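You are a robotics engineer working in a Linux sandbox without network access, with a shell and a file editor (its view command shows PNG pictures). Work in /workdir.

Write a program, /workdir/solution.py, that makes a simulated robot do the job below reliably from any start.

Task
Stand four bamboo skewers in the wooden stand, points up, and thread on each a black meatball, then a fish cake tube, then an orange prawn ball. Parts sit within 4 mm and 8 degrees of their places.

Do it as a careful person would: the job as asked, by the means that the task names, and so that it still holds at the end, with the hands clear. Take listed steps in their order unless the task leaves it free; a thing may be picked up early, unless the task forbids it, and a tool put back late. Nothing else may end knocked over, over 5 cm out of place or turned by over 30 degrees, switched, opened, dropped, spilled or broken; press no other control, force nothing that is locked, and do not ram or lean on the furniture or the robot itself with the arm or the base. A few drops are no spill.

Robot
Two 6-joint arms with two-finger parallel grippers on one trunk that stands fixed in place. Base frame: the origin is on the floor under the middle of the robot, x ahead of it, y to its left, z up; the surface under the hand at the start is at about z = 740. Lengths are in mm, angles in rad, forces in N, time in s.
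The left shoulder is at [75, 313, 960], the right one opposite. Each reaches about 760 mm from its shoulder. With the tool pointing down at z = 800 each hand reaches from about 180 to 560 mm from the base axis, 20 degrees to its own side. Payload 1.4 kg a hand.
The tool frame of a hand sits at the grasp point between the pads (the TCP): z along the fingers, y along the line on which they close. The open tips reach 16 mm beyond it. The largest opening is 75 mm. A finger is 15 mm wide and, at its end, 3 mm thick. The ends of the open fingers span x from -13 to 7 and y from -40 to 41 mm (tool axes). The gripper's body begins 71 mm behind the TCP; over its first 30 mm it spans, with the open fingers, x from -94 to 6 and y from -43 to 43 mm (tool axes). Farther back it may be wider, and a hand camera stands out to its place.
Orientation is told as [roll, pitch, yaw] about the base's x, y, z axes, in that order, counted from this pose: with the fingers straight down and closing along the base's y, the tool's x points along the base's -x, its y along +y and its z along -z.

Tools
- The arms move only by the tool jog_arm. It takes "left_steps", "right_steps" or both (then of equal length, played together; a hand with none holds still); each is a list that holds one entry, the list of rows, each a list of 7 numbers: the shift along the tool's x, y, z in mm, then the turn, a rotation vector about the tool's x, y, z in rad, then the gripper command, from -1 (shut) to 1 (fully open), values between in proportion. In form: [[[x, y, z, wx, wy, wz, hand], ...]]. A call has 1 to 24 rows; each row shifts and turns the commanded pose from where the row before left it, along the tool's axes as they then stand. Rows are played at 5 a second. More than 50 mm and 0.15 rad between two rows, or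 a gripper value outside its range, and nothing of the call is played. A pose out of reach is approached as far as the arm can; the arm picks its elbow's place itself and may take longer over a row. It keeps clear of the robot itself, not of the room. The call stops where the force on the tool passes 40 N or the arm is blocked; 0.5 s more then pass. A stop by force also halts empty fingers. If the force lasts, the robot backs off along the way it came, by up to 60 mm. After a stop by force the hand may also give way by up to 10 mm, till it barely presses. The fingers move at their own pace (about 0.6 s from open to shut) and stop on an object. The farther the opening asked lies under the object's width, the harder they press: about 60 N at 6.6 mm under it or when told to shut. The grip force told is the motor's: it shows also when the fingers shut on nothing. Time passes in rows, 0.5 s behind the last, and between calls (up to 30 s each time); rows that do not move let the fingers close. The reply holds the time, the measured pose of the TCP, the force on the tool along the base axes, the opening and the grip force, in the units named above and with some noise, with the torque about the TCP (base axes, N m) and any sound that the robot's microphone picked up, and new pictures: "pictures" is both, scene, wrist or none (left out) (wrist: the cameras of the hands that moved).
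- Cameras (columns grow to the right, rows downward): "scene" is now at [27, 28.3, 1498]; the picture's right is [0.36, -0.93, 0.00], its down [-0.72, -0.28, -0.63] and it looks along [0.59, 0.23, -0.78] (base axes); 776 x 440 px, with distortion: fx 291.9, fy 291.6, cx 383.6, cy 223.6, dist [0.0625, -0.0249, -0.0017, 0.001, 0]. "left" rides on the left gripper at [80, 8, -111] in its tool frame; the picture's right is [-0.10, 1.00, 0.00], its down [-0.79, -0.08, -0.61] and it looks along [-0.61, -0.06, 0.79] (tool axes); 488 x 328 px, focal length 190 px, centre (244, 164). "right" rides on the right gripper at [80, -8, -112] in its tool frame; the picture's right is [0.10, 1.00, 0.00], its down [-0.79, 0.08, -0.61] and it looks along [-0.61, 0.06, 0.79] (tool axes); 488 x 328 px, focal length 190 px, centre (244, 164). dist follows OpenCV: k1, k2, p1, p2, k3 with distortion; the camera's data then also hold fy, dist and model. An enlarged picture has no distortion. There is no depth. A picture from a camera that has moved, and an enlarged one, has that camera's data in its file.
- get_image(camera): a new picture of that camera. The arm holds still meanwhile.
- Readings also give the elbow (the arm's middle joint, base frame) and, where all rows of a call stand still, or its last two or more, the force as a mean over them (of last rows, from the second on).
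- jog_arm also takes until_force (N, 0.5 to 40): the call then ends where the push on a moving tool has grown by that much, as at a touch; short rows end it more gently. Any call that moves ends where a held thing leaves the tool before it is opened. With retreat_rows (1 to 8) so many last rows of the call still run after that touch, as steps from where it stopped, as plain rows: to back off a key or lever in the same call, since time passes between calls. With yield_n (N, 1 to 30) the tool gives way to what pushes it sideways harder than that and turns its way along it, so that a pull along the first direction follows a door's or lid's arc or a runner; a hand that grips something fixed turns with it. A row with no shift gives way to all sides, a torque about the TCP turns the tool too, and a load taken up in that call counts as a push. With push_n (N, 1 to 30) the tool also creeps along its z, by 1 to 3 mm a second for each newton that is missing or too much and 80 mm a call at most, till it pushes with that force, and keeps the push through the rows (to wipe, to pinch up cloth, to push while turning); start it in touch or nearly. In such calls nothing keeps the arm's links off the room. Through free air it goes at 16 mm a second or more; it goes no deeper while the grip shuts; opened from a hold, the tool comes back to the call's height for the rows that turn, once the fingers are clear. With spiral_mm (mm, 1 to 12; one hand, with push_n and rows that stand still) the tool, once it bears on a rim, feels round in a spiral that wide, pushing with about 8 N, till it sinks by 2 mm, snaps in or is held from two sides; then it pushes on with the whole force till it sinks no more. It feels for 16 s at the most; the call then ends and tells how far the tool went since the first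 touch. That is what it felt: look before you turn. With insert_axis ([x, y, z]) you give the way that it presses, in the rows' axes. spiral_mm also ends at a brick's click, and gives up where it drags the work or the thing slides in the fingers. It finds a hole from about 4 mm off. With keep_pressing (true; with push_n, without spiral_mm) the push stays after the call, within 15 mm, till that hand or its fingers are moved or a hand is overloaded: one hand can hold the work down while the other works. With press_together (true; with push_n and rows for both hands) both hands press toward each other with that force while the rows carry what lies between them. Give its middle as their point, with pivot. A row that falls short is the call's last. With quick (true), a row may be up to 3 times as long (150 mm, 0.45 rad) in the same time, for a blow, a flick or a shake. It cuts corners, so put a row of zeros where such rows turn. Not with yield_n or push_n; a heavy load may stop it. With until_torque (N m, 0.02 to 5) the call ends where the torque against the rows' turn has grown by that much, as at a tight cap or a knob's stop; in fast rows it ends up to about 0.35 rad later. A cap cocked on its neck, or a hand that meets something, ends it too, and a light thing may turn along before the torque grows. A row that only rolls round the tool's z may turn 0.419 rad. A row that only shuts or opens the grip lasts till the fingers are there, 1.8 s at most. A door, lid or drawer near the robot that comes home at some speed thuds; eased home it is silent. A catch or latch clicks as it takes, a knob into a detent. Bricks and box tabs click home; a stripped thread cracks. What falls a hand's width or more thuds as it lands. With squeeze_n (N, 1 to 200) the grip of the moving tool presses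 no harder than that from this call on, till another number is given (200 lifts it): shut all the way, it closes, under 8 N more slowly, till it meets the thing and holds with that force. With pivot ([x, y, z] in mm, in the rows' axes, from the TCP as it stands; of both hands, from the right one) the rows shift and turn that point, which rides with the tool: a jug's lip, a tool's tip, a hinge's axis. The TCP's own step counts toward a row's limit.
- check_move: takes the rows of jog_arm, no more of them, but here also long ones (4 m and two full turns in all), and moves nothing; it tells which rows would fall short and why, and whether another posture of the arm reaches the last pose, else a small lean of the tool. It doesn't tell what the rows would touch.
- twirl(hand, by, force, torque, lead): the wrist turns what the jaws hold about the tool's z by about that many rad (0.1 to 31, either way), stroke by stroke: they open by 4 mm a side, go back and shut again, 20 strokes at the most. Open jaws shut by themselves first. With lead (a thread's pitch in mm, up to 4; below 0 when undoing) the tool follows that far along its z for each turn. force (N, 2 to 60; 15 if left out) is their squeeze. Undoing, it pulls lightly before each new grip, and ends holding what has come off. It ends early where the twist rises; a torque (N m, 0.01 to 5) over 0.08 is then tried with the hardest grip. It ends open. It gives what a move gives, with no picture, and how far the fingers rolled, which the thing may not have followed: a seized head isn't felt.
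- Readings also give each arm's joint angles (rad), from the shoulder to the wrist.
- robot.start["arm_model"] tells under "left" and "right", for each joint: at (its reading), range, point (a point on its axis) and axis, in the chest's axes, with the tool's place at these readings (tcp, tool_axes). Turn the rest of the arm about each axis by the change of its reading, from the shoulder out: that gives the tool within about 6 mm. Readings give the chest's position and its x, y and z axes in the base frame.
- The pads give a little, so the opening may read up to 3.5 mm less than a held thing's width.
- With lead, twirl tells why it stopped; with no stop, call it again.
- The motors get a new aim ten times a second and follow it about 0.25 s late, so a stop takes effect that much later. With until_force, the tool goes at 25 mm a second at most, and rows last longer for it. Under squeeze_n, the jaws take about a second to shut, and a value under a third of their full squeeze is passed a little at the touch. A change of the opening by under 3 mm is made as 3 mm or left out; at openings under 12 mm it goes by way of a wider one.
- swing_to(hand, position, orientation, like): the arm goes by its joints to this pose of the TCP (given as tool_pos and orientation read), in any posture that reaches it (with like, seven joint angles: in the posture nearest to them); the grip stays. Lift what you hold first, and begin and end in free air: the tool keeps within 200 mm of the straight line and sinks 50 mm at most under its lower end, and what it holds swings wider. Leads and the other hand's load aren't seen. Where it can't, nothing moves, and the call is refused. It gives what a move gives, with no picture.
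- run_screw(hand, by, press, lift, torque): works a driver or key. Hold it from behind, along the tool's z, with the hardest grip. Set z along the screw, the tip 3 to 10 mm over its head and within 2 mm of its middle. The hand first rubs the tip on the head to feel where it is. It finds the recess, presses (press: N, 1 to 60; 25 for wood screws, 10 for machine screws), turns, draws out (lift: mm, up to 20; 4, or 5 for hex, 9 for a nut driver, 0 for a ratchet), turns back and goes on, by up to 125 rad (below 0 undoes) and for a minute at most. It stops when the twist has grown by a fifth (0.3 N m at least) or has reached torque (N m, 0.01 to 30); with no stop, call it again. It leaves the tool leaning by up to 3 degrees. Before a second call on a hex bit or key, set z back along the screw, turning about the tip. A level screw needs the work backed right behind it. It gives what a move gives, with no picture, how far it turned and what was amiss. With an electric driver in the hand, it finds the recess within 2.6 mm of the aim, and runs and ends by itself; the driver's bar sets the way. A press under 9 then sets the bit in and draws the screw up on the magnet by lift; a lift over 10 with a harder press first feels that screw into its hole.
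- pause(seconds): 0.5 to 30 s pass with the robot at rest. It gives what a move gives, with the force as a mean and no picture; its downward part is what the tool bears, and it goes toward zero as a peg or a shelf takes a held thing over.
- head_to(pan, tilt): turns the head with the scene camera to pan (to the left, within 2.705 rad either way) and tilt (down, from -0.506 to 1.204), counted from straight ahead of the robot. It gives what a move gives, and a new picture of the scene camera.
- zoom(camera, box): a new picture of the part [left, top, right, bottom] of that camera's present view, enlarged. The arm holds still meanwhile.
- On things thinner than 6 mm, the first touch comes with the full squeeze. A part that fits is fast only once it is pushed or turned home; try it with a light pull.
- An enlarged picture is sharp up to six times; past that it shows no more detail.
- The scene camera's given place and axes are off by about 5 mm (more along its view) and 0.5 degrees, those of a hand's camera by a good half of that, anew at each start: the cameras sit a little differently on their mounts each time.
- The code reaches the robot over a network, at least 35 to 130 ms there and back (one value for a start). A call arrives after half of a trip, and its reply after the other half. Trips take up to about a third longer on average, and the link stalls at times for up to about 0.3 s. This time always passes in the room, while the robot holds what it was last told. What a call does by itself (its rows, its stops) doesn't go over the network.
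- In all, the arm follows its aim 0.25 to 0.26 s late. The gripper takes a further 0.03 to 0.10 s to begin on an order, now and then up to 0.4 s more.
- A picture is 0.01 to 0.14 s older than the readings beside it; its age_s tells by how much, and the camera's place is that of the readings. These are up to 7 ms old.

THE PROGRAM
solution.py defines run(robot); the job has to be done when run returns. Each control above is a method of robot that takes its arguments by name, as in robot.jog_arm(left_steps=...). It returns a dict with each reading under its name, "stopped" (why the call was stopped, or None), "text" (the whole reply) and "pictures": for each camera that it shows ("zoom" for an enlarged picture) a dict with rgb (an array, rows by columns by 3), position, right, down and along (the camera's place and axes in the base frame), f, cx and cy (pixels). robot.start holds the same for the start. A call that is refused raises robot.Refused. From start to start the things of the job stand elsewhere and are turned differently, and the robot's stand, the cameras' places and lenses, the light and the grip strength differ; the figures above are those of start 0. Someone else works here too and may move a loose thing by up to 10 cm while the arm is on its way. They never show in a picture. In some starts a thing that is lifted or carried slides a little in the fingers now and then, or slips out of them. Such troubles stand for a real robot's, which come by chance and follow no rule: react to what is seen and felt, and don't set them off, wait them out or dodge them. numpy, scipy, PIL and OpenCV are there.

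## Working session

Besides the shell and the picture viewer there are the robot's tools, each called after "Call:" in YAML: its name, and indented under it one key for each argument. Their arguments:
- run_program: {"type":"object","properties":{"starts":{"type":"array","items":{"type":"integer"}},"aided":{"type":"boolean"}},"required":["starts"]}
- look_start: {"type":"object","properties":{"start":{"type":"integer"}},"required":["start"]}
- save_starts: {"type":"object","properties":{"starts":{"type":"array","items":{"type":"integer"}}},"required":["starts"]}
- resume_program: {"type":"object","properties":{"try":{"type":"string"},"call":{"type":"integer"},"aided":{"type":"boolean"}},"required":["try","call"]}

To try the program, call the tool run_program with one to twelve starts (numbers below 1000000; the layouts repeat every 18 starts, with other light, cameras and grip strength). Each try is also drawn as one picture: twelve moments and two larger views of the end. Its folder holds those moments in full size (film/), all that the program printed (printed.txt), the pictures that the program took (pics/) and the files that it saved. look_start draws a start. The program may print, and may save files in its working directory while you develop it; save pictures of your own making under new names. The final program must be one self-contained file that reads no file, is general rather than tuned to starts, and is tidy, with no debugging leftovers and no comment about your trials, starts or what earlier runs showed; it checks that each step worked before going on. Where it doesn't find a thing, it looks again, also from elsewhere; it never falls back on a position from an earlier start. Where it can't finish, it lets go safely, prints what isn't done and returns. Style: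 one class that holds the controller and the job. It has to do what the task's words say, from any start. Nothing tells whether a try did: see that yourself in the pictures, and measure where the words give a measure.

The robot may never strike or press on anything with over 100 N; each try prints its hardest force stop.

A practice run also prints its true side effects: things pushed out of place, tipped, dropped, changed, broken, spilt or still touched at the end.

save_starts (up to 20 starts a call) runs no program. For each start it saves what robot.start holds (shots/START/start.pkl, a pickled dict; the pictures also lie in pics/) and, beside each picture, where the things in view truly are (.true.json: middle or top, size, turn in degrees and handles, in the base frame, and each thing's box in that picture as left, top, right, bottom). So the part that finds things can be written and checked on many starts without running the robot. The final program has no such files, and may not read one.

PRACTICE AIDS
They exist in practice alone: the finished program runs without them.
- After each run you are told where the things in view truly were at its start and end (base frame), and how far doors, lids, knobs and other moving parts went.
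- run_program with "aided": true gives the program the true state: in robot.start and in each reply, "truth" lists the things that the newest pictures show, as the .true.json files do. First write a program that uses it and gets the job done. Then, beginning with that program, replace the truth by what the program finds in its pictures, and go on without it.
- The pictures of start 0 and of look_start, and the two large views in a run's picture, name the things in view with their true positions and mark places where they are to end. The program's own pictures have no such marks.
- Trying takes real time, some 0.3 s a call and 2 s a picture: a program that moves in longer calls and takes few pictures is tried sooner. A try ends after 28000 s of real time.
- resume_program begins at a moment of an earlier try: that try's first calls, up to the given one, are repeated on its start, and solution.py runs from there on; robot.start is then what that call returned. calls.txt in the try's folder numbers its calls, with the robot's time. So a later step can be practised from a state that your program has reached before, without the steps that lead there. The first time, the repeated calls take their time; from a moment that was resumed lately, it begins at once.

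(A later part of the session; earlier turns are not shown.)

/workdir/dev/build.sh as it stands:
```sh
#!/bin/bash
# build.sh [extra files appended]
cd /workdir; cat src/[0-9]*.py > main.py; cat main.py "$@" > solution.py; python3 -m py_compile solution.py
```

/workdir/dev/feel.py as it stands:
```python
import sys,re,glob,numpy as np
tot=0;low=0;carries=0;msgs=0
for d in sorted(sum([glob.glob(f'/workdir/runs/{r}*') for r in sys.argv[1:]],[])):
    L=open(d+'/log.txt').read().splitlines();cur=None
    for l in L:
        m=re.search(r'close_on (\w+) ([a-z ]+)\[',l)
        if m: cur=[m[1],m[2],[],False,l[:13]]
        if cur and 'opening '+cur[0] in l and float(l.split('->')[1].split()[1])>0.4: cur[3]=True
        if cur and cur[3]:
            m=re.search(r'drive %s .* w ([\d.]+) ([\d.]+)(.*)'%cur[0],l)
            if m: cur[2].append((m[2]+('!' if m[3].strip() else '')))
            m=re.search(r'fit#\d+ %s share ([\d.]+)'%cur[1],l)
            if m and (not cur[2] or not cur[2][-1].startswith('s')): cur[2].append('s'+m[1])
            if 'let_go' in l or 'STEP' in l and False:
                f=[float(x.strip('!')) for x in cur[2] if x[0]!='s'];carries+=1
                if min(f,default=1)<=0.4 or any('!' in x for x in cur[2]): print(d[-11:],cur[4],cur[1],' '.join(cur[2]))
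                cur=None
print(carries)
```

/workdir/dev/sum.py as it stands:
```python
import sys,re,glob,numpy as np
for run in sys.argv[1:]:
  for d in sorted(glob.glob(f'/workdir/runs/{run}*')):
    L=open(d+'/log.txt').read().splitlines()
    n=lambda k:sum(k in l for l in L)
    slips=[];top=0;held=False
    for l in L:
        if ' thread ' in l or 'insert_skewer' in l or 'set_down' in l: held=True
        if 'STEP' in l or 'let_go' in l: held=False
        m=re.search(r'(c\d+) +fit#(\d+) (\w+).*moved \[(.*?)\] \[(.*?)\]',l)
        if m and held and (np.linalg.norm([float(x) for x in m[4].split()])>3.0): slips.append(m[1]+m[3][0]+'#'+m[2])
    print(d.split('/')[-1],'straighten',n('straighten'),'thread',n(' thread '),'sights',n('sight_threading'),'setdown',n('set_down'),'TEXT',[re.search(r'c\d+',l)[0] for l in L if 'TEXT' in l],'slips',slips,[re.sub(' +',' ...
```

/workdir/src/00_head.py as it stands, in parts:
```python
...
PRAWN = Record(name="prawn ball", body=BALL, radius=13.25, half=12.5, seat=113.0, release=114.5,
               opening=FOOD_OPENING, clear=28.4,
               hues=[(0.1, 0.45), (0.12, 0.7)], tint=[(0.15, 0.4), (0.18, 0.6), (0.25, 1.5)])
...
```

```bash
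cd /workdir; cat > dev/grips2.py <<'E'
import sys,re,glob,numpy as np
from collections import Counter
R={}
for d in sorted(sum([glob.glob(f'/workdir/runs/{r}*') for r in sys.argv[1:]],[])):
    try: L=open(d+'/log.txt').read().splitlines()
    except: continue
    for i,l in enumerate(L):
        m=re.search(r'close_on (\w+) ([a-z ]+)\[',l)
        if m and m[2]!='skewer':
            o=[]
            for k in L[i+1:i+70]:
                n=re.search(r'([\d.]+) c(\d+) +opening %s ([\d.]+) .*-> ([\d.]+) ([\d.]+)'%m[1],k)
                if n: o.append([float(x) for x in n.groups()][2:])
                elif o and 'TEXT' not in k: break
            if len(o)>=2:
                R.setdefault(m[2],[]).append(o[-2]+o[-1]+[len(o)])
                if len(o)>4: print(d[-12:],m[2],' '.join('%.1f>%.1f/%.1f'%tuple(x) for x in o if x[0]<35))
np.set_printoptions(precision=1,suppress=True,linewidth=200)
for k,v in R.items():
    v=np.array(v);print(k,len(v),'ask1 w1 f1 ask2 w2 f2',sorted(Counter(v[:,6].astype(int).tolist()).items()), 'least margin %.1f'%(v[:,3]-v[:,4]).min())
    print(np.percentile(v[:,:6],[0,16,50,84,100],axis=0))
E
python3 dev/grips2.py 048 051; python3 dev/sum.py 048_start94 048_start10[1-4] 051 | cut -c1-260; python3 dev/feel.py 048 051 | cut -c1-200 | tail -22
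```

```text
048_start101 meatball 27.9>28.1/0.0 26.0>25.2/0.4 27.9>28.1/0.0 26.0>25.6/1.5
048_start101 prawn ball 28.8>29.2/0.0 27.1>26.3/0.1 28.8>28.4/0.1 26.3>25.6/1.1
048_start102 meatball 27.9>28.5/0.1 26.4>25.4/0.3 27.9>27.5/0.0 25.4>24.6/1.0
048_start102 prawn ball 28.8>28.3/0.1 28.9>29.3/0.0 27.2>26.2/0.1 28.8>28.3/0.0 28.9>29.3/0.0 27.2>26.2/0.0 28.3>28.3/0.0 26.2>25.6/1.3
048_start102 prawn ball 28.8>29.0/0.0 26.9>26.1/0.2 28.8>29.1/0.1 27.0>26.1/0.1 28.3>28.2/0.0 26.1>25.4/2.0
048_start103 prawn ball 28.8>28.7/0.0 26.6>25.8/0.2 28.8>28.8/0.0 26.7>25.9/0.1 28.3>27.9/0.1 25.8>25.3/2.5
048_start104 meatball 27.9>28.4/0.1 26.3>25.5/0.3 27.9>27.5/0.0 25.4>24.7/1.0
048_start104 prawn ball 28.8>29.2/0.0 27.1>26.2/0.1 28.8>29.2/0.0 27.1>26.2/0.0 28.3>28.2/0.1 26.1>25.5/1.1
/048_start94 meatball 27.9>27.3/0.0 28.0>28.5/0.0 26.4>25.7/0.3 27.9>27.7/0.0 25.6>25.0/1.8
051_start100 prawn ball 28.8>28.3/0.2 28.9>28.3/0.0 29.1>29.4/0.1 27.3>26.6/0.2 28.8>28.3/0.0 28.9>28.3/0.0 29.1>29.4/0.0 27.3>26.6/0.0 28.3>28.3/0.1 26.2>25.5/0.4 27.8>27.6/0.1 25.5>25.2/2.2
051_start100 prawn ball 28.8>28.3/0.1 28.9>28.3/0.1 29.1>29.4/0.1 27.3>26.6/1.3
051_start105 prawn ball 28.8>29.2/0.1 27.1>26.3/0.4 28.8>28.3/0.0 28.9>29.3/0.0 27.2>26.5/1.0
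051_start107 prawn ball 28.8>28.3/0.0 28.9>28.3/0.0 29.1>29.4/0.0 27.3>26.4/0.3 28.8>28.3/0.1 28.9>28.3/0.0 29.1>29.4/0.0 27.3>26.5/0.0 28.3>28.5/0.0 26.4>25.7/1.1
051_start109 fish cake tube 23.0>22.4/0.1 23.1>23.6/0.0 21.5>20.7/0.2 23.0>22.6/0.0 20.5>19.9/2.1
051_start109 prawn ball 28.8>29.3/0.0 27.2>26.2/0.1 28.8>29.3/0.0 27.2>26.2/0.1 28.3>28.1/0.1 26.0>25.5/1.5
meatball 53 ask1 w1 f1 ask2 w2 f2 [(2, 46), (4, 3), (5, 3), (7, 1)] least margin 0.4
[[27.9 27.5  0.  25.4 24.6  0.5]
 [27.9 27.6  0.  25.5 24.8  0.8]
 [27.9 28.1  0.  26.  25.2  1.1]
 [27.9 28.3  0.1 26.2 25.5  1.6]
 [28.  28.5  0.2 26.4 25.6  2.2]]
prawn ball 54 ask1 w1 f1 ask2 w2 f2 [(2, 42), (4, 2), (5, 1), (6, 1), (7, 1), (8, 4), (12, 1), (16, 1), (19, 1)] least margin 0.3
[[27.8 27.6  0.  25.5 25.2  0.5]
 [28.8 28.4  0.  26.3 25.7  1.1]
 [28.8 28.9  0.1 26.8 26.2  1.9]
 [28.8 29.2  0.1 27.1 26.4  2.6]
 [29.1 29.4  0.2 27.3 26.6  3.4]]
fish cake tube 44 ask1 w1 f1 ask2 w2 f2 [(2, 41), (4, 2), (7, 1)] least margin 0.2
[[23.  22.6  0.  20.5 19.8  0.6]
 [23.  22.8  0.  20.7 20.   1. ]
 [23.  23.   0.1 20.9 20.2  1.4]
 [23.  23.3  0.1 21.2 20.6  2.1]
 [23.1 23.6  0.2 21.5 20.9  3.7]]
048_start94 straighten 0 thread 13 sights 24 setdown 1 TEXT [] slips ['c578f#223'] [' 716.8 c561 RAISE the right arm finds no free way to [ 475. -114. 956.]']
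048_start101 straighten 0 thread 12 sights 24 setdown 2 TEXT [] slips ['c147s#42', 'c448f#193', 'c448f#194', 'c448f#196', 'c448f#198'] []
048_start102 straighten 0 thread 12 sights 24 setdown 2 TEXT [] slips ['c446f#198', 'c446f#200', 'c482f#218', 'c482f#220', 'c482f#221', 'c482f#223', 'c512f#240', 'c512f#242', 'c554f#270', 'c554f#271', 'c554f#272', 'c592p#285'] []
048_start103 straighten 0 thread 12 sights 25 setdown 0 TEXT [] slips ['c389f#203', 'c389f#204', 'c389f#205', 'c389f#206', 'c389f#207', 'c389f#208', 'c449f#237', 'c449f#238', 'c449f#239', 'c493f#266', 'c493f#267', 'c493f#268', 'c493f#269'] [' 684.5 c599 RAISE 
048_start104 straighten 0 thread 12 sights 24 setdown 3 TEXT [] slips ['c216s#64', 'c621f#218'] []
051_start100 straighten 0 thread 12 sights 24 setdown 2 TEXT [] slips ['c168s#48', 'c369m#111', 'c369m#118', 'c487f#217', 'c487f#218', 'c487f#219', 'c497f#227', 'c497f#228', 'c497f#229', 'c497f#230', 'c527f#245', 'c527f#247', 'c527f#248', 'c527f#249', 'c527f#2
051_start105 straighten 0 thread 12 sights 24 setdown 2 TEXT [] slips ['c497f#196', 'c497f#199', 'c497f#200', 'c497f#201'] []
051_start106 straighten 1 thread 12 sights 24 setdown 2 TEXT [] slips ['c151s#42', 'c556f#205'] []
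051_start107 straighten 0 thread 12 sights 24 setdown 3 TEXT [] slips ['c212s#56', 'c305s#86', 'c491f#205', 'c491f#206', 'c491f#207', 'c499f#214', 'c499f#216', 'c499f#218', 'c529f#233', 'c529f#235', 'c529f#237', 'c574f#260', 'c574f#262', 'c574f#263', 'c574f#26
051_start108 straighten 0 thread 12 sights 24 setdown 1 TEXT [] slips ['c535p#205'] []
051_start109 straighten 0 thread 12 sights 24 setdown 0 TEXT [] slips ['c73s#22', 'c364f#142'] []
48_start104  493.4 c400   meatball 0.5 0.7 0.6 s0.92 0.6 0.6 0.4 1.1 1.1 0.9 1.0 s0.87 0.3 1.1 1.0 1.4 0.3 s0.82 0.9 1.4
48_start104  547.1 c447   meatball 1.0 1.2 0.9 s0.96 0.8 1.2 1.4 s0.93 0.9 0.9 1.5 1.4 0.4 s0.89 1.2
48_start104  869.2 c727   prawn ball 0.8 1.1 0.8 s0.96 0.7 0.4 0.4 0.4 s0.90 0.4 0.1 1.0 s0.83
048_start94  386.1 c300   meatball 0.7 0.7 0.7 s0.66 1.0 0.6 0.8 1.2 0.5 0.4 s0.70 0.2 1.0 0.9 0.9 0.2 s0.73 1.1 0.4 0.1 0.0
048_start94  438.1 c342   meatball 1.5 1.2 0.3 s0.87 1.3 1.9 1.0 1.3 1.0 s0.89 1.2 1.1 1.6 1.3 2.0 s0.80 1.0
51_start100  638.0 c515   fish cake tube 0.9 1.5 1.2 s0.65 1.0 1.1 s0.77 0.7 0.6 1.2 0.6 0.9 s0.85 0.3 1.5
51_start100  709.1 c570   fish cake tube 0.3 s0.78 1.6 1.0 s0.77 0.5 1.3 1.3 s0.81 2.3 1.3 1.2 1.7 1.6 s0.90 1.6
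51_start100  943.2 c782   prawn ball 0.9 1.3 1.3 s0.93 0.6 1.6 1.0 s0.93 1.3 0.8 0.7 s0.92 0.7 0.3 1.6 0.3
51_start105  104.7 c71    meatball 1.4 2.0 1.4 0.8 0.4 0.9
51_start105  167.1 c108   meatball 0.3 s0.93 0.8 0.5 1.4
51_start105  524.9 c405   meatball 0.8 0.9 0.9 s0.83 0.7 1.1 0.9 1.1 0.9 s0.76 1.1 0.8 1.0 1.5 1.2 s0.73 0.0 0.1
51_start105  832.8 c660   prawn ball 0.9 1.0 0.9 s0.97 0.9 0.6 0.1 s0.96 0.3 0.6 0.7 s0.91
51_start106  412.4 c314   meatball 1.4 0.7 0.4 s0.89 1.4 0.8 0.5 1.4 s0.90 0.8 1.2 1.2 0.9 0.8 s0.87
51_start107  429.4 c332   meatball 0.8 1.1 0.8 s0.88 0.9 1.6 0.9 s0.90 1.3 1.3 1.1 0.3 1.1 s0.81
51_start107  467.1 c367   meatball 0.6 0.9 0.6 s0.82 1.1 1.2 0.4 0.9 s0.76 0.8 0.8 0.9 0.3 0.5 s0.79 0.6 0.6 0.5 0.6 1.2
51_start107  510.7 c407   meatball 0.9 1.6 0.8 s0.72 0.6 1.0 0.4 s0.79 1.3 0.9 1.1 0.8 1.0 s0.62 1.1
51_start107  821.0 c676   prawn ball 0.3 s0.80 1.0 0.8 s0.81 0.6 1.2 0.7 0.6 0.5 s0.86 0.9 0.6 0.5 s0.85
51_start108  315.2 c260   meatball 1.1 1.3 1.3 s0.92 0.4 1.1 0.6 1.1 1.2 s0.86 1.1 1.4 0.6 0.9 1.2 s0.78 1.3 1.2 0.8
51_start108  358.3 c299   meatball 0.2 s1.00 0.1 0.2 s0.86 0.8 0.2 0.7 s0.78 1.0 0.1 0.8 0.6 0.1 s0.70
51_start108  402.8 c337   meatball 1.1 0.7 1.0 s0.84 0.9 0.9 0.4 s0.86 1.0 0.9 1.0 1.1 0.9 s0.82 0.9
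51_start109  608.5 c514   prawn ball 0.9 1.1 0.6 s0.96 0.6 0.7 0.4 0.5 0.7 s0.90 0.4 0.3 0.5 s0.87 0.5 0.7
195
```

```bash
cd /workdir && sed -i 's/clear=28.4/clear=28.2/' src/00_head.py && dev/build.sh dev/hooks.py && df -h /workdir | tail -1 && du -sh runs
```

```text
/dev/vda        252G   19G   63G  23% /
17G	runs
```

Call:
run_program:
  starts: [110,111,112,113,114,115]
  aided: true

```text
start 110: the program ran to its end; ended at 797 s after 705 calls; force stops 0; side effects: none; picture: runs/052_start110/film.png
truly, at the start (base frame, mm): pierced meatball middle [445.0, 352.0, 762.0], turned 175.0 degrees; fish cake tube middle [691.0, 28.0, 763.0], turned 139.0 degrees; pierced prawn ball middle [357.0, 30.0, 752.0], turned 140.0 degrees; bamboo skewer middle [662.0, -160.0, 834.0], turned -90.0 degrees; pierced meatball middle [513.0, 363.0, 762.0], turned -65.0 degrees; fish cake tube middle [546.0, 319.0, 763.0], turned -84.0 degrees; pierced prawn ball middle [352.0, -32.0, 752.0], turned 121.0 degrees; bamboo skewer middle [662.0, -200.0, 834.0], turned -90.0 degrees; pierced meatball middle [353.0, 280.0, 752.0], turned -171.0 degrees; fish cake tube middle [688.0, 138.0, 763.0], turned -49.0 degrees; pierced prawn ball middle [472.0, -169.0, 762.0], turned -26.0 degrees; bamboo skewer middle [662.0, -240.0, 834.0], turned -90.0 degrees; pierced meatball middle [373.0, 154.0, 752.0], turned -106.0 degrees; pierced prawn ball middle [395.0, -219.0, 762.0], turned 7.0 degrees; skewer stand middle [477.0, 60.0, 769.0], turned -90.0 degrees; white work board middle [552.0, 60.0, 763.0], turned -90.0 degrees
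truly, at the end (base frame, mm): bamboo skewer middle [477.0, -15.0, 836.0], turned -90.0 degrees; pierced meatball middle [477.0, 84.0, 824.0], turned 163.0 degrees; fish cake tube middle [479.0, -15.0, 849.0], turned 148.0 degrees; pierced prawn ball middle [477.0, 135.0, 875.0], turned 159.0 degrees; bamboo skewer middle [477.0, 35.0, 836.0], turned -90.0 degrees; pierced meatball middle [477.0, 135.0, 824.0], turned -94.0 degrees; fish cake tube middle [477.0, 135.0, 849.0], turned -107.0 degrees; pierced prawn ball middle [477.0, 85.0, 875.0], turned 165.0 degrees; bamboo skewer middle [477.0, 85.0, 836.0], turned -90.0 degrees; pierced meatball middle [477.0, 34.0, 824.0], turned -163.0 degrees; fish cake tube middle [479.0, 36.0, 849.0], turned -33.0 degrees; pierced prawn ball middle [476.0, -15.0, 875.0], turned -8.0 degrees; bamboo skewer middle [477.0, 135.0, 836.0], turned -90.0 degrees; pierced meatball middle [477.0, -15.0, 824.0], turned -93.0 degrees; fish cake tube middle [477.0, 85.0, 849.0], turned -111.0 degrees; pierced prawn ball middle [476.0, 35.0, 875.0], turned 9.0 degrees
All four skewers stand in the stand, each with a meatball, a tube and a prawn ball.
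WORST 2.3 mm 3 deg clock 797 calls 704 pics 313 cpu 52

start 111: the program ran to its end; ended at 835 s after 679 calls; force stops 0; side effects: none; picture: runs/052_start111/film.png
truly, at the start (base frame, mm): bamboo skewer middle [662.0, -120.0, 834.0], turned -90.0 degrees; pierced meatball middle [507.0, 398.0, 762.0], turned 172.0 degrees; fish cake tube middle [609.0, 230.0, 763.0], turned -39.0 degrees; pierced prawn ball middle [344.0, -187.0, 752.0], turned -18.0 degrees; bamboo skewer middle [662.0, -160.0, 834.0], turned -90.0 degrees; pierced meatball middle [395.0, 98.0, 762.0], turned 9.0 degrees; fish cake tube middle [577.0, 293.0, 763.0], turned 160.0 degrees; pierced prawn ball middle [400.0, -203.0, 762.0], turned 151.0 degrees; bamboo skewer middle [662.0, -200.0, 834.0], turned -90.0 degrees; pierced meatball middle [397.0, 314.0, 762.0], turned -24.0 degrees; fish cake tube middle [609.0, -71.0, 763.0], turned 74.0 degrees; pierced prawn ball middle [352.0, -80.0, 752.0], turned -17.0 degrees; bamboo skewer middle [662.0, -240.0, 834.0], turned -90.0 degrees; pierced meatball middle [501.0, 243.0, 762.0], turned 119.0 degrees; fish cake tube middle [625.0, 361.0, 763.0], turned -114.0 degrees; pierced prawn ball middle [515.0, -122.0, 762.0], turned -36.0 degrees
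truly, at the end (base frame, mm): bamboo skewer middle [477.0, -15.0, 836.0], turned -93.0 degrees; pierced meatball middle [477.0, 35.0, 824.0], turned 162.0 degrees; fish cake tube middle [477.0, 85.0, 849.0], turned -38.0 degrees; pierced prawn ball middle [476.0, -15.0, 875.0], turned -19.0 degrees; bamboo skewer middle [477.0, 35.0, 836.0], turned -91.0 degrees; pierced meatball middle [477.0, 135.0, 824.0], turned -8.0 degrees; fish cake tube middle [477.0, 135.0, 849.0], turned 140.0 degrees; pierced prawn ball middle [476.0, 35.0, 875.0], turned 161.0 degrees; bamboo skewer middle [477.0, 85.0, 836.0], turned -90.0 degrees; pierced meatball middle [478.0, -15.0, 824.0], turned -17.0 degrees; fish cake tube middle [475.0, -14.0, 849.0], turned 85.0 degrees; pierced prawn ball middle [477.0, 135.0, 875.0], turned 26.0 degrees; bamboo skewer middle [477.0, 135.0, 836.0], turned -89.0 degrees; pierced meatball middle [477.0, 85.0, 824.0], turned 123.0 degrees; fish cake tube middle [476.0, 35.0, 849.0], turned -116.0 degrees; pierced prawn ball middle [478.0, 86.0, 875.0], turned -39.0 degrees
Looking again, as the prawn ball is no longer where it was seen.
All four skewers stand in the stand, each with a meatball, a tube and a prawn ball.
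WORST 2.3 mm 2 deg clock 835 calls 678 pics 308 cpu 50

start 112: the program ran to its end; ended at 980 s after 798 calls; force stops 0; side effects: none; picture: runs/052_start112/film.png
truly, at the start (base frame, mm): bamboo skewer middle [662.0, -220.0, 834.0], turned -90.0 degrees; pierced meatball middle [406.0, 128.0, 762.0], turned -128.0 degrees; fish cake tube middle [575.0, -101.0, 763.0], turned 49.0 degrees; pierced prawn ball middle [353.0, -186.0, 752.0], turned -43.0 degrees; bamboo skewer middle [662.0, -260.0, 834.0], turned -90.0 degrees; pierced meatball middle [379.0, 210.0, 753.0], turned -159.0 degrees; fish cake tube middle [556.0, 262.0, 763.0], turned 45.0 degrees; pierced prawn ball middle [491.0, -239.0, 762.0], turned 83.0 degrees; bamboo skewer middle [662.0, -300.0, 834.0], turned -90.0 degrees; pierced meatball middle [459.0, 268.0, 762.0], turned 18.0 degrees; fish cake tube middle [582.0, 50.0, 763.0], turned -88.0 degrees; pierced prawn ball middle [367.0, -272.0, 752.0], turned 95.0 degrees; bamboo skewer middle [662.0, -340.0, 834.0], turned -90.0 degrees; pierced meatball middle [531.0, 184.0, 762.0], turned -121.0 degrees; fish cake tube middle [593.0, 304.0, 763.0], turned 148.0 degrees; pierced prawn ball middle [438.0, -205.0, 762.0], turned 10.0 degrees
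truly, at the end (base frame, mm): bamboo skewer middle [477.0, -115.0, 836.0], turned -94.0 degrees; pierced meatball middle [477.0, -65.0, 824.0], turned -109.0 degrees; fish cake tube middle [478.0, -63.0, 849.0], turned 0.0 degrees; pierced prawn ball middle [478.0, -114.0, 875.0], turned -41.0 degrees; bamboo skewer middle [477.0, -65.0, 836.0], turned -90.0 degrees; pierced meatball middle [478.0, -115.0, 824.0], turned 132.0 degrees; fish cake tube middle [478.0, -16.0, 849.0], turned 46.0 degrees; pierced prawn ball middle [477.0, -15.0, 875.0], turned 97.0 degrees; bamboo skewer middle [477.0, -15.0, 836.0], turned -91.0 degrees; pierced meatball middle [477.0, -15.0, 824.0], turned 34.0 degrees; fish cake tube middle [478.0, -116.0, 849.0], turned -46.0 degrees; pierced prawn ball middle [477.0, 36.0, 875.0], turned 153.0 degrees; bamboo skewer middle [477.0, 35.0, 836.0], turned -91.0 degrees; pierced meatball middle [478.0, 35.0, 824.0], turned -140.0 degrees; fish cake tube middle [478.0, 35.0, 849.0], turned 112.0 degrees; pierced prawn ball middle [476.0, -65.0, 875.0], turned 13.0 degrees
Looking again, as the meatball is no longer where it was seen.
All four skewers stand in the stand, each with a meatball, a tube and a prawn ball.
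WORST 2.3 mm 1 deg clock 980 calls 797 pics 357 cpu 73

start 113: the program ran to its end; ended at 816 s after 687 calls; force stops 0; side effects: none; picture: runs/052_start113/film.png
truly, at the start (base frame, mm): bamboo skewer middle [662.0, -120.0, 834.0], turned -90.0 degrees; pierced meatball middle [471.0, 274.0, 762.0], turned 169.0 degrees; fish cake tube middle [597.0, -9.0, 763.0], turned -36.0 degrees; pierced prawn ball middle [353.0, -24.0, 752.0], turned 134.0 degrees; bamboo skewer middle [662.0, -160.0, 834.0], turned -90.0 degrees; pierced meatball middle [461.0, 326.0, 762.0], turned 176.0 degrees; fish cake tube middle [559.0, 283.0, 763.0], turned 20.0 degrees; pierced prawn ball middle [342.0, -186.0, 752.0], turned 30.0 degrees; bamboo skewer middle [662.0, -200.0, 834.0], turned -90.0 degrees; pierced meatball middle [336.0, 184.0, 753.0], turned -112.0 degrees; fish cake tube middle [653.0, 45.0, 763.0], turned 50.0 degrees; pierced prawn ball middle [348.0, 33.0, 752.0], turned -32.0 degrees; pierced meatball middle [411.0, 343.0, 762.0], turned 113.0 degrees; fish cake tube middle [639.0, 382.0, 763.0], turned -161.0 degrees; pierced prawn ball middle [363.0, -89.0, 752.0], turned 151.0 degrees; skewer stand middle [477.0, 60.0, 769.0], turned -90.0 degrees
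truly, at the end (base frame, mm): bamboo skewer middle [477.0, -15.0, 836.0], turned -91.0 degrees; pierced meatball middle [477.0, 85.0, 824.0], turned 169.0 degrees; fish cake tube middle [475.0, 36.0, 849.0], turned -64.0 degrees; pierced prawn ball middle [477.0, 85.0, 875.0], turned 110.0 degrees; bamboo skewer middle [477.0, 35.0, 836.0], turned -94.0 degrees; pierced meatball middle [477.0, 135.0, 824.0], turned 164.0 degrees; fish cake tube middle [476.0, 135.0, 849.0], turned 2.0 degrees; pierced prawn ball middle [477.0, -15.0, 875.0], turned 31.0 degrees; bamboo skewer middle [477.0, 85.0, 836.0], turned -91.0 degrees; pierced meatball middle [476.0, -15.0, 824.0], turned -117.0 degrees; fish cake tube middle [477.0, -14.0, 849.0], turned 98.0 degrees; pierced prawn ball middle [478.0, 135.0, 875.0], turned -12.0 degrees; bamboo skewer middle [477.0, 135.0, 836.0], turned -90.0 degrees; pierced meatball middle [478.0, 36.0, 824.0], turned 111.0 degrees; fish cake tube middle [477.0, 85.0, 849.0], turned -175.0 degrees; pierced prawn ball middle [478.0, 36.0, 875.0], turned 131.0 degrees
All four skewers stand in the stand, each with a meatball, a tube and a prawn ball.
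WORST 2.3 mm 1 deg clock 816 calls 686 pics 314 cpu 55

start 114: the program ran to its end; ended at 743 s after 661 calls; force stops 0; side effects: none; picture: runs/052_start114/film.png
truly, at the start (base frame, mm): bamboo skewer middle [662.0, -120.0, 834.0], turned -90.0 degrees; pierced meatball middle [416.0, 274.0, 762.0], turned 7.0 degrees; fish cake tube middle [684.0, 121.0, 763.0], turned -120.0 degrees; pierced prawn ball middle [400.0, -142.0, 762.0], turned 157.0 degrees; bamboo skewer middle [662.0, -160.0, 834.0], turned -90.0 degrees; pierced meatball middle [532.0, 392.0, 762.0], turned -157.0 degrees; fish cake tube middle [549.0, 293.0, 763.0], turned -68.0 degrees; pierced prawn ball middle [348.0, 69.0, 752.0], turned 29.0 degrees; bamboo skewer middle [662.0, -200.0, 834.0], turned -90.0 degrees; pierced meatball middle [417.0, 329.0, 762.0], turned -162.0 degrees; fish cake tube middle [700.0, 39.0, 763.0], turned -96.0 degrees; pierced prawn ball middle [348.0, -187.0, 752.0], turned 17.0 degrees; bamboo skewer middle [662.0, -240.0, 834.0], turned -90.0 degrees; pierced meatball middle [338.0, 245.0, 752.0], turned -160.0 degrees; fish cake tube middle [689.0, 289.0, 763.0], turned -40.0 degrees; pierced prawn ball middle [463.0, -162.0, 762.0], turned 153.0 degrees
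truly, at the end (base frame, mm): bamboo skewer middle [477.0, -15.0, 836.0], turned -90.0 degrees; pierced meatball middle [476.0, 35.0, 824.0], turned 16.0 degrees; fish cake tube middle [479.0, 35.0, 849.0], turned -102.0 degrees; pierced prawn ball middle [477.0, 85.0, 875.0], turned 152.0 degrees; bamboo skewer middle [477.0, 35.0, 836.0], turned -90.0 degrees; pierced meatball middle [478.0, 135.0, 824.0], turned 170.0 degrees; fish cake tube middle [477.0, 134.0, 849.0], turned -118.0 degrees; pierced prawn ball middle [478.0, 134.0, 875.0], turned 49.0 degrees; bamboo skewer middle [477.0, 85.0, 836.0], turned -90.0 degrees; pierced meatball middle [477.0, 85.0, 824.0], turned 118.0 degrees; fish cake tube middle [479.0, -14.0, 849.0], turned -86.0 degrees; pierced prawn ball middle [477.0, -15.0, 875.0], turned 18.0 degrees; bamboo skewer middle [477.0, 135.0, 836.0], turned -89.0 degrees; pierced meatball middle [477.0, -15.0, 824.0], turned -113.0 degrees; fish cake tube middle [478.0, 85.0, 849.0], turned -39.0 degrees; pierced prawn ball middle [478.0, 35.0, 875.0], turned 150.0 degrees
All four skewers stand in the stand, each with a meatball, a tube and a prawn ball.
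WORST 2.3 mm 2 deg clock 743 calls 660 pics 303 cpu 45

start 115: the program ran to its end; ended at 806 s after 671 calls; force stops 0; side effects: none; picture: runs/052_start115/film.png
truly, at the start (base frame, mm): bamboo skewer middle [662.0, -120.0, 834.0], turned -90.0 degrees; pierced meatball middle [414.0, 362.0, 762.0], turned 173.0 degrees; fish cake tube middle [664.0, 5.0, 763.0], turned -86.0 degrees; pierced prawn ball middle [479.0, -223.0, 762.0], turned -82.0 degrees; bamboo skewer middle [662.0, -160.0, 834.0], turned -90.0 degrees; pierced meatball middle [343.0, 122.0, 752.0], turned -86.0 degrees; fish cake tube middle [545.0, 291.0, 763.0], turned -5.0 degrees; pierced prawn ball middle [346.0, -19.0, 752.0], turned 18.0 degrees; bamboo skewer middle [662.0, -200.0, 834.0], turned -90.0 degrees; pierced meatball middle [379.0, 281.0, 752.0], turned 159.0 degrees; fish cake tube middle [617.0, 265.0, 763.0], turned -7.0 degrees; pierced prawn ball middle [376.0, -91.0, 752.0], turned 89.0 degrees; bamboo skewer middle [662.0, -240.0, 834.0], turned -90.0 degrees; pierced meatball middle [501.0, 397.0, 762.0], turned 98.0 degrees; fish cake tube middle [642.0, 363.0, 763.0], turned -52.0 degrees; pierced prawn ball middle [367.0, -185.0, 752.0], turned -105.0 degrees
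truly, at the end (base frame, mm): bamboo skewer middle [477.0, -15.0, 836.0], turned -92.0 degrees; pierced meatball middle [477.0, 135.0, 824.0], turned 140.0 degrees; fish cake tube middle [477.0, -15.0, 849.0], turned -49.0 degrees; pierced prawn ball middle [478.0, 85.0, 875.0], turned -73.0 degrees; bamboo skewer middle [477.0, 35.0, 836.0], turned -91.0 degrees; pierced meatball middle [477.0, -15.0, 824.0], turned -42.0 degrees; fish cake tube middle [478.0, 135.0, 849.0], turned -22.0 degrees; pierced prawn ball middle [477.0, 135.0, 875.0], turned 57.0 degrees; bamboo skewer middle [477.0, 85.0, 836.0], turned -90.0 degrees; pierced meatball middle [476.0, 35.0, 824.0], turned 164.0 degrees; fish cake tube middle [477.0, 85.0, 849.0], turned -6.0 degrees; pierced prawn ball middle [477.0, -14.0, 875.0], turned 126.0 degrees; bamboo skewer middle [477.0, 135.0, 836.0], turned -89.0 degrees; pierced meatball middle [478.0, 84.0, 824.0], turned 81.0 degrees; fish cake tube middle [478.0, 35.0, 849.0], turned -57.0 degrees; pierced prawn ball middle [477.0, 35.0, 875.0], turned -98.0 degrees
All four skewers stand in the stand, each with a meatball, a tube and a prawn ball.
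WORST 1.4 mm 3 deg clock 806 calls 670 pics 316 cpu 59
```

```bash
cd /workdir && dev/build.sh && md5sum solution.py && wc -l solution.py && awk 'length>120' solution.py | wc -l && grep -n -i "truth\|open(\|pickle\|debug\|trial\|start [0-9]\|earlier run" solution.py; grep -c "^class " solution.py; python3 -m pyflakes solution.py 2>&1 | head; python3 - <<'E'
import ast,re
s=open('/workdir/solution.py').read(); t=ast.parse(s)
names=[n.name for n in ast.walk(t) if isinstance(n,ast.FunctionDef)]+[x.id for n in t.body if isinstance(n,ast.Assign) for x in n.targets if isinstance(x,ast.Name)]
print('unused:',[n for n in names if len(re.findall(r'\b%s\b'%n,s))<2])
E
cat > dev/check.py <<'E'
"""Worst offset of the end state, from a pasted 'truly, at the end' line on stdin (one line a start)."""
import sys,re,numpy as np
for line in sys.stdin:
    T=[(n.strip(),np.array(eval(p))) for n,p in re.findall(r'([a-z ]+) middle (\[[^\]]+\])',line)]
    if not T: continue
    ys=[p[1] for n,p in T if 'bamboo' in n]; y0=min((-40,60,110),key=lambda y:abs(y-np.mean(ys)))
    print(max(min(np.linalg.norm(p-[477,y0+y,z]) for n,p in T if k in n) for y in (-75,-25,25,75) for k,z in (('bamboo',836),('meatball',824),('tube',849.5),('prawn',875))).round(1))
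E
```

```text
6de8e3735b572038b5c5fec1c844e04e  solution.py
1991 solution.py
0
1
python3.13: No module named pyflakes
unused: ['__init__']
```

Call:
run_program:
  starts: [116,117,118,119,120,121]

```text
start 116: the program ran to its end; ended at 806 s after 671 calls; force stops 0; side effects: none; picture: runs/053_start116/film.png
truly, at the start (base frame, mm): bamboo skewer middle [662.0, -120.0, 834.0], turned -90.0 degrees; pierced meatball middle [347.0, 117.0, 752.0], turned -167.0 degrees; fish cake tube middle [624.0, 14.0, 763.0], turned 52.0 degrees; pierced prawn ball middle [430.0, -91.0, 762.0], turned -138.0 degrees; bamboo skewer middle [662.0, -160.0, 834.0], turned -90.0 degrees; pierced meatball middle [434.0, 220.0, 762.0], turned -23.0 degrees; fish cake tube middle [556.0, 335.0, 763.0], turned -136.0 degrees; pierced prawn ball middle [488.0, -124.0, 762.0], turned 109.0 degrees; bamboo skewer middle [662.0, -200.0, 834.0], turned -90.0 degrees; pierced meatball middle [495.0, 311.0, 762.0], turned -164.0 degrees; fish cake tube middle [699.0, 206.0, 763.0], turned 104.0 degrees; pierced prawn ball middle [349.0, -160.0, 752.0], turned 164.0 degrees; bamboo skewer middle [662.0, -240.0, 834.0], turned -90.0 degrees; pierced meatball middle [393.0, 315.0, 762.0], turned -114.0 degrees; fish cake tube middle [700.0, 380.0, 763.0], turned 95.0 degrees; pierced prawn ball middle [534.0, -186.0, 762.0], turned -40.0 degrees
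truly, at the end (base frame, mm): bamboo skewer middle [477.0, -15.0, 836.0], turned -92.0 degrees; pierced meatball middle [477.0, 135.0, 824.0], turned -157.0 degrees; fish cake tube middle [477.0, 35.0, 849.0], turned 101.0 degrees; pierced prawn ball middle [477.0, 135.0, 875.0], turned -77.0 degrees; bamboo skewer middle [477.0, 35.0, 836.0], turned -92.0 degrees; pierced meatball middle [477.0, 86.0, 824.0], turned -87.0 degrees; fish cake tube middle [477.0, 134.0, 849.0], turned 173.0 degrees; pierced prawn ball middle [477.0, 35.0, 875.0], turned 102.0 degrees; bamboo skewer middle [477.0, 85.0, 836.0], turned -88.0 degrees; pierced meatball middle [477.0, 35.0, 824.0], turned -162.0 degrees; fish cake tube middle [477.0, -14.0, 849.0], turned 108.0 degrees; pierced prawn ball middle [477.0, -14.0, 875.0], turned 172.0 degrees; bamboo skewer middle [477.0, 135.0, 836.0], turned -89.0 degrees; pierced meatball middle [476.0, -15.0, 824.0], turned -104.0 degrees; fish cake tube middle [477.0, 85.0, 849.0], turned 84.0 degrees; pierced prawn ball middle [477.0, 86.0, 875.0], turned -35.0 degrees
All four skewers stand in the stand, each with a meatball, a tube and a prawn ball.

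start 117: the program ran to its end; ended at 1011 s after 813 calls; force stops 0; side effects: none; picture: runs/053_start117/film.png
truly, at the start (base frame, mm): bamboo skewer middle [662.0, -220.0, 834.0], turned -90.0 degrees; pierced meatball middle [446.0, 169.0, 762.0], turned -175.0 degrees; fish cake tube middle [695.0, 84.0, 763.0], turned 162.0 degrees; pierced prawn ball middle [338.0, -110.0, 752.0], turned -49.0 degrees; bamboo skewer middle [662.0, -260.0, 834.0], turned -90.0 degrees; pierced meatball middle [398.0, 220.0, 762.0], turned 179.0 degrees; fish cake tube middle [552.0, 221.0, 763.0], turned -53.0 degrees; pierced prawn ball middle [490.0, -219.0, 762.0], turned -117.0 degrees; bamboo skewer middle [662.0, -300.0, 834.0], turned -90.0 degrees; pierced meatball middle [497.0, 278.0, 762.0], turned -171.0 degrees; fish cake tube middle [693.0, -48.0, 763.0], turned -83.0 degrees; pierced prawn ball middle [348.0, -158.0, 752.0], turned 19.0 degrees; bamboo skewer middle [662.0, -340.0, 834.0], turned -90.0 degrees; pierced meatball middle [344.0, 265.0, 752.0], turned 89.0 degrees; fish cake tube middle [647.0, 272.0, 763.0], turned 78.0 degrees; pierced prawn ball middle [343.0, -286.0, 753.0], turned -163.0 degrees
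truly, at the end (base frame, mm): bamboo skewer middle [477.0, -115.0, 836.0], turned -90.0 degrees; pierced meatball middle [477.0, 35.0, 824.0], turned 172.0 degrees; fish cake tube middle [478.0, -65.0, 849.0], turned 175.0 degrees; pierced prawn ball middle [476.0, -65.0, 875.0], turned -66.0 degrees; bamboo skewer middle [477.0, -65.0, 836.0], turned -90.0 degrees; pierced meatball middle [477.0, -14.0, 824.0], turned -170.0 degrees; fish cake tube middle [477.0, 35.0, 849.0], turned -72.0 degrees; pierced prawn ball middle [478.0, 35.0, 875.0], turned -113.0 degrees; bamboo skewer middle [477.0, -15.0, 836.0], turned -90.0 degrees; pierced meatball middle [477.0, -65.0, 824.0], turned -174.0 degrees; fish cake tube middle [479.0, -115.0, 849.0], turned -84.0 degrees; pierced prawn ball middle [477.0, -15.0, 875.0], turned 3.0 degrees; bamboo skewer middle [477.0, 36.0, 836.0], turned -91.0 degrees; pierced meatball middle [477.0, -115.0, 824.0], turned -23.0 degrees; fish cake tube middle [479.0, -15.0, 849.0], turned 79.0 degrees; pierced prawn ball middle [477.0, -115.0, 875.0], turned 153.0 degrees
All four skewers stand in the stand, each with a meatball, a tube and a prawn ball.

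start 118: the program ran to its end; ended at 833 s after 718 calls; force stops 0; side effects: none; picture: runs/053_start118/film.png
truly, at the start (base frame, mm): bamboo skewer middle [662.0, -120.0, 834.0], turned -90.0 degrees; pierced meatball middle [369.0, 306.0, 752.0], turned -48.0 degrees; fish cake tube middle [639.0, 79.0, 763.0], turned -84.0 degrees; pierced prawn ball middle [398.0, -34.0, 762.0], turned 3.0 degrees; bamboo skewer middle [662.0, -160.0, 834.0], turned -90.0 degrees; pierced meatball middle [461.0, 340.0, 762.0], turned -148.0 degrees; fish cake tube middle [568.0, 313.0, 763.0], turned 143.0 degrees; pierced prawn ball middle [399.0, 61.0, 762.0], turned 22.0 degrees; bamboo skewer middle [662.0, -200.0, 834.0], turned -90.0 degrees; pierced meatball middle [342.0, 155.0, 753.0], turned 58.0 degrees; fish cake tube middle [682.0, 77.0, 763.0], turned 1.0 degrees; pierced prawn ball middle [364.0, -163.0, 752.0], turned -132.0 degrees; bamboo skewer middle [662.0, -240.0, 834.0], turned -90.0 degrees; pierced meatball middle [493.0, 208.0, 762.0], turned 75.0 degrees; fish cake tube middle [676.0, 374.0, 763.0], turned 132.0 degrees; pierced prawn ball middle [439.0, -169.0, 762.0], turned -25.0 degrees
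truly, at the end (base frame, mm): bamboo skewer middle [477.0, -15.0, 836.0], turned -92.0 degrees; pierced meatball middle [477.0, 85.0, 824.0], turned -64.0 degrees; fish cake tube middle [478.0, 35.0, 849.0], turned -33.0 degrees; pierced prawn ball middle [477.0, 85.0, 875.0], turned 20.0 degrees; bamboo skewer middle [478.0, 35.0, 836.0], turned -90.0 degrees; pierced meatball middle [477.0, 135.0, 824.0], turned 173.0 degrees; fish cake tube middle [478.0, 135.0, 849.0], turned 121.0 degrees; pierced prawn ball middle [478.0, 135.0, 875.0], turned 23.0 degrees; bamboo skewer middle [477.0, 85.0, 836.0], turned -90.0 degrees; pierced meatball middle [478.0, -15.0, 824.0], turned 88.0 degrees; fish cake tube middle [479.0, -15.0, 849.0], turned 35.0 degrees; pierced prawn ball middle [477.0, 35.0, 875.0], turned -141.0 degrees; bamboo skewer middle [477.0, 135.0, 836.0], turned -88.0 degrees; pierced meatball middle [478.0, 35.0, 824.0], turned 126.0 degrees; fish cake tube middle [477.0, 85.0, 849.0], turned 122.0 degrees; pierced prawn ball middle [478.0, -15.0, 875.0], turned -9.0 degrees
All four skewers stand in the stand, each with a meatball, a tube and a prawn ball.

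start 119: the program ran to its end; ended at 976 s after 781 calls; force stops 0; side effects: none; picture: runs/053_start119/film.png
truly, at the start (base frame, mm): bamboo skewer middle [662.0, -120.0, 834.0], turned -90.0 degrees; pierced meatball middle [360.0, 290.0, 752.0], turned -128.0 degrees; fish cake tube middle [616.0, -4.0, 763.0], turned -124.0 degrees; pierced prawn ball middle [364.0, -8.0, 752.0], turned -100.0 degrees; bamboo skewer middle [662.0, -160.0, 834.0], turned -90.0 degrees; pierced meatball middle [393.0, 184.0, 762.0], turned -70.0 degrees; fish cake tube middle [570.0, 310.0, 763.0], turned 18.0 degrees; pierced prawn ball middle [379.0, -64.0, 752.0], turned 159.0 degrees; bamboo skewer middle [662.0, -200.0, 834.0], turned -90.0 degrees; pierced meatball middle [329.0, 235.0, 753.0], turned 160.0 degrees; fish cake tube middle [613.0, 61.0, 763.0], turned -17.0 degrees; pierced prawn ball middle [349.0, -138.0, 752.0], turned 160.0 degrees; bamboo skewer middle [662.0, -240.0, 834.0], turned -90.0 degrees; pierced meatball middle [539.0, 360.0, 762.0], turned 156.0 degrees; fish cake tube middle [700.0, 352.0, 763.0], turned -106.0 degrees; pierced prawn ball middle [515.0, -225.0, 762.0], turned 122.0 degrees
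truly, at the end (base frame, mm): bamboo skewer middle [477.0, -15.0, 836.0], turned -93.0 degrees; pierced meatball middle [476.0, 85.0, 824.0], turned -130.0 degrees; fish cake tube middle [478.0, 35.0, 849.0], turned -144.0 degrees; pierced prawn ball middle [477.0, 85.0, 875.0], turned -93.0 degrees; bamboo skewer middle [477.0, 36.0, 836.0], turned -91.0 degrees; pierced meatball middle [477.0, 135.0, 824.0], turned -72.0 degrees; fish cake tube middle [479.0, 136.0, 849.0], turned -5.0 degrees; pierced prawn ball middle [477.0, 135.0, 875.0], turned -95.0 degrees; bamboo skewer middle [477.0, 85.0, 836.0], turned -90.0 degrees; pierced meatball middle [477.0, 36.0, 824.0], turned 88.0 degrees; fish cake tube middle [477.0, 84.0, 849.0], turned 29.0 degrees; pierced prawn ball middle [477.0, -14.0, 875.0], turned 165.0 degrees; bamboo skewer middle [477.0, 136.0, 836.0], turned -88.0 degrees; pierced meatball middle [478.0, -15.0, 824.0], turned 159.0 degrees; fish cake tube middle [476.0, -15.0, 849.0], turned -103.0 degrees; pierced prawn ball middle [476.0, 35.0, 875.0], turned 126.0 degrees
All four skewers stand in the stand, each with a meatball, a tube and a prawn ball.

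start 120: the program ran to its end; ended at 878 s after 736 calls; force stops 0; side effects: none; picture: runs/053_start120/film.png
truly, at the start (base frame, mm): bamboo skewer middle [662.0, -120.0, 834.0], turned -90.0 degrees; pierced meatball middle [479.0, 369.0, 762.0], turned -42.0 degrees; fish cake tube middle [575.0, 272.0, 763.0], turned 170.0 degrees; pierced prawn ball middle [431.0, -143.0, 762.0], turned 70.0 degrees; bamboo skewer middle [662.0, -160.0, 834.0], turned -90.0 degrees; pierced meatball middle [346.0, 322.0, 752.0], turned -155.0 degrees; fish cake tube middle [575.0, 314.0, 763.0], turned 18.0 degrees; pierced prawn ball middle [511.0, -89.0, 762.0], turned -49.0 degrees; bamboo skewer middle [662.0, -200.0, 834.0], turned -90.0 degrees; pierced meatball middle [340.0, 74.0, 753.0], turned 67.0 degrees; fish cake tube middle [646.0, 6.0, 763.0], turned 97.0 degrees; pierced prawn ball middle [358.0, -193.0, 753.0], turned -139.0 degrees; bamboo skewer middle [662.0, -240.0, 834.0], turned -90.0 degrees; pierced meatball middle [338.0, 133.0, 752.0], turned -39.0 degrees; fish cake tube middle [655.0, 401.0, 763.0], turned -23.0 degrees; pierced prawn ball middle [352.0, -102.0, 752.0], turned 72.0 degrees
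truly, at the end (base frame, mm): bamboo skewer middle [477.0, -15.0, 836.0], turned -91.0 degrees; pierced meatball middle [477.0, 85.0, 824.0], turned -56.0 degrees; fish cake tube middle [478.0, 85.0, 849.0], turned 172.0 degrees; pierced prawn ball middle [477.0, 35.0, 875.0], turned 62.0 degrees; bamboo skewer middle [477.0, 35.0, 836.0], turned -91.0 degrees; pierced meatball middle [477.0, -15.0, 824.0], turned 175.0 degrees; fish cake tube middle [479.0, 135.0, 849.0], turned 49.0 degrees; pierced prawn ball middle [477.0, -15.0, 875.0], turned -76.0 degrees; bamboo skewer middle [478.0, 85.0, 836.0], turned -90.0 degrees; pierced meatball middle [477.0, 135.0, 824.0], turned -42.0 degrees; fish cake tube middle [479.0, -15.0, 849.0], turned 143.0 degrees; pierced prawn ball middle [478.0, 135.0, 875.0], turned -13.0 degrees; bamboo skewer middle [478.0, 135.0, 836.0], turned -90.0 degrees; pierced meatball middle [477.0, 35.0, 824.0], turned 8.0 degrees; fish cake tube middle [477.0, 35.0, 849.0], turned -32.0 degrees; pierced prawn ball middle [478.0, 84.0, 875.0], turned 55.0 degrees
All four skewers stand in the stand, each with a meatball, a tube and a prawn ball.

start 121: the program ran to its end; ended at 1916 s after 1421 calls; force stops 0; side effects: none; picture: runs/053_start121/film.png
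truly, at the start (base frame, mm): bamboo skewer middle [662.0, -70.0, 834.0], turned -90.0 degrees; pierced meatball middle [365.0, 252.0, 752.0], turned 169.0 degrees; fish cake tube middle [619.0, 228.0, 763.0], turned 95.0 degrees; pierced prawn ball middle [349.0, 52.0, 752.0], turned -75.0 degrees; bamboo skewer middle [662.0, -110.0, 834.0], turned -90.0 degrees; pierced meatball middle [395.0, 349.0, 762.0], turned -64.0 degrees; pierced prawn ball middle [526.0, -119.0, 762.0], turned 117.0 degrees; bamboo skewer middle [662.0, -150.0, 834.0], turned -90.0 degrees; pierced meatball middle [408.0, 401.0, 762.0], turned 125.0 degrees; fish cake tube middle [689.0, 194.0, 763.0], turned 172.0 degrees; pierced prawn ball middle [487.0, -48.0, 762.0], turned 14.0 degrees; bamboo skewer middle [662.0, -190.0, 834.0], turned -90.0 degrees; pierced meatball middle [374.0, 149.0, 752.0], turned -14.0 degrees; pierced prawn ball middle [375.0, -15.0, 752.0], turned 179.0 degrees; skewer stand middle [477.0, 110.0, 769.0], turned -90.0 degrees; white work board middle [552.0, 110.0, 763.0], turned -90.0 degrees
truly, at the end (base frame, mm): bamboo skewer middle [477.0, 35.0, 836.0], turned -90.0 degrees; pierced meatball middle [478.0, 184.0, 824.0], turned 164.0 degrees; fish cake tube middle [478.0, 85.0, 849.0], turned 100.0 degrees; pierced prawn ball middle [478.0, 184.0, 875.0], turned -51.0 degrees; bamboo skewer middle [477.0, 85.0, 836.0], turned -91.0 degrees; pierced meatball middle [477.0, 85.0, 824.0], turned -87.0 degrees; fish cake tube middle [476.0, 185.0, 849.0], turned -166.0 degrees; pierced prawn ball middle [493.0, 290.0, 762.0], turned -144.0 degrees; bamboo skewer middle [478.0, 135.0, 836.0], turned -90.0 degrees; pierced meatball middle [478.0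, 134.0, 824.0], turned 121.0 degrees; fish cake tube middle [479.0, 136.0, 874.0], turned -175.0 degrees; pierced prawn ball middle [477.0, 135.0, 849.0], turned 29.0 degrees; bamboo skewer middle [478.0, 184.0, 836.0], turned -89.0 degrees; pierced meatball middle [478.0, 35.0, 824.0], turned 3.0 degrees; fish cake tube middle [476.0, 35.0, 849.0], turned -122.0 degrees; pierced prawn ball middle [375.0, -15.0, 752.0], turned 179.0 degrees
Looking again, as the fish cake tube is no longer where it was seen.
Looking again, as the prawn ball doesn't show in its seat.
Looking again, as the fish cake tube doesn't show in its seat.
Looking again, as no further fish cake tube was found.
Looking again, as the skewer is no longer where it was seen.
Looking again, as the skewer is no longer where it was seen.
Looking again, as the skewer is no longer where it was seen.
Looking again, as the fish cake tube is no longer where it was seen.
Looking again, as the skewer is no longer where it was seen.
Looking again, as the skewer is no longer where it was seen.
Looking again, as the prawn ball doesn't show in the left hand.
Looking again, as the fish cake tube is no longer where it was seen.
Looking again, as the fish cake tube is no longer where it was seen.
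Looking again, as the fish cake tube is no longer where it was seen.
Not done: 1 fish cake tube(s) to thread, 3 prawn ball(s) to thread, the last check.
```

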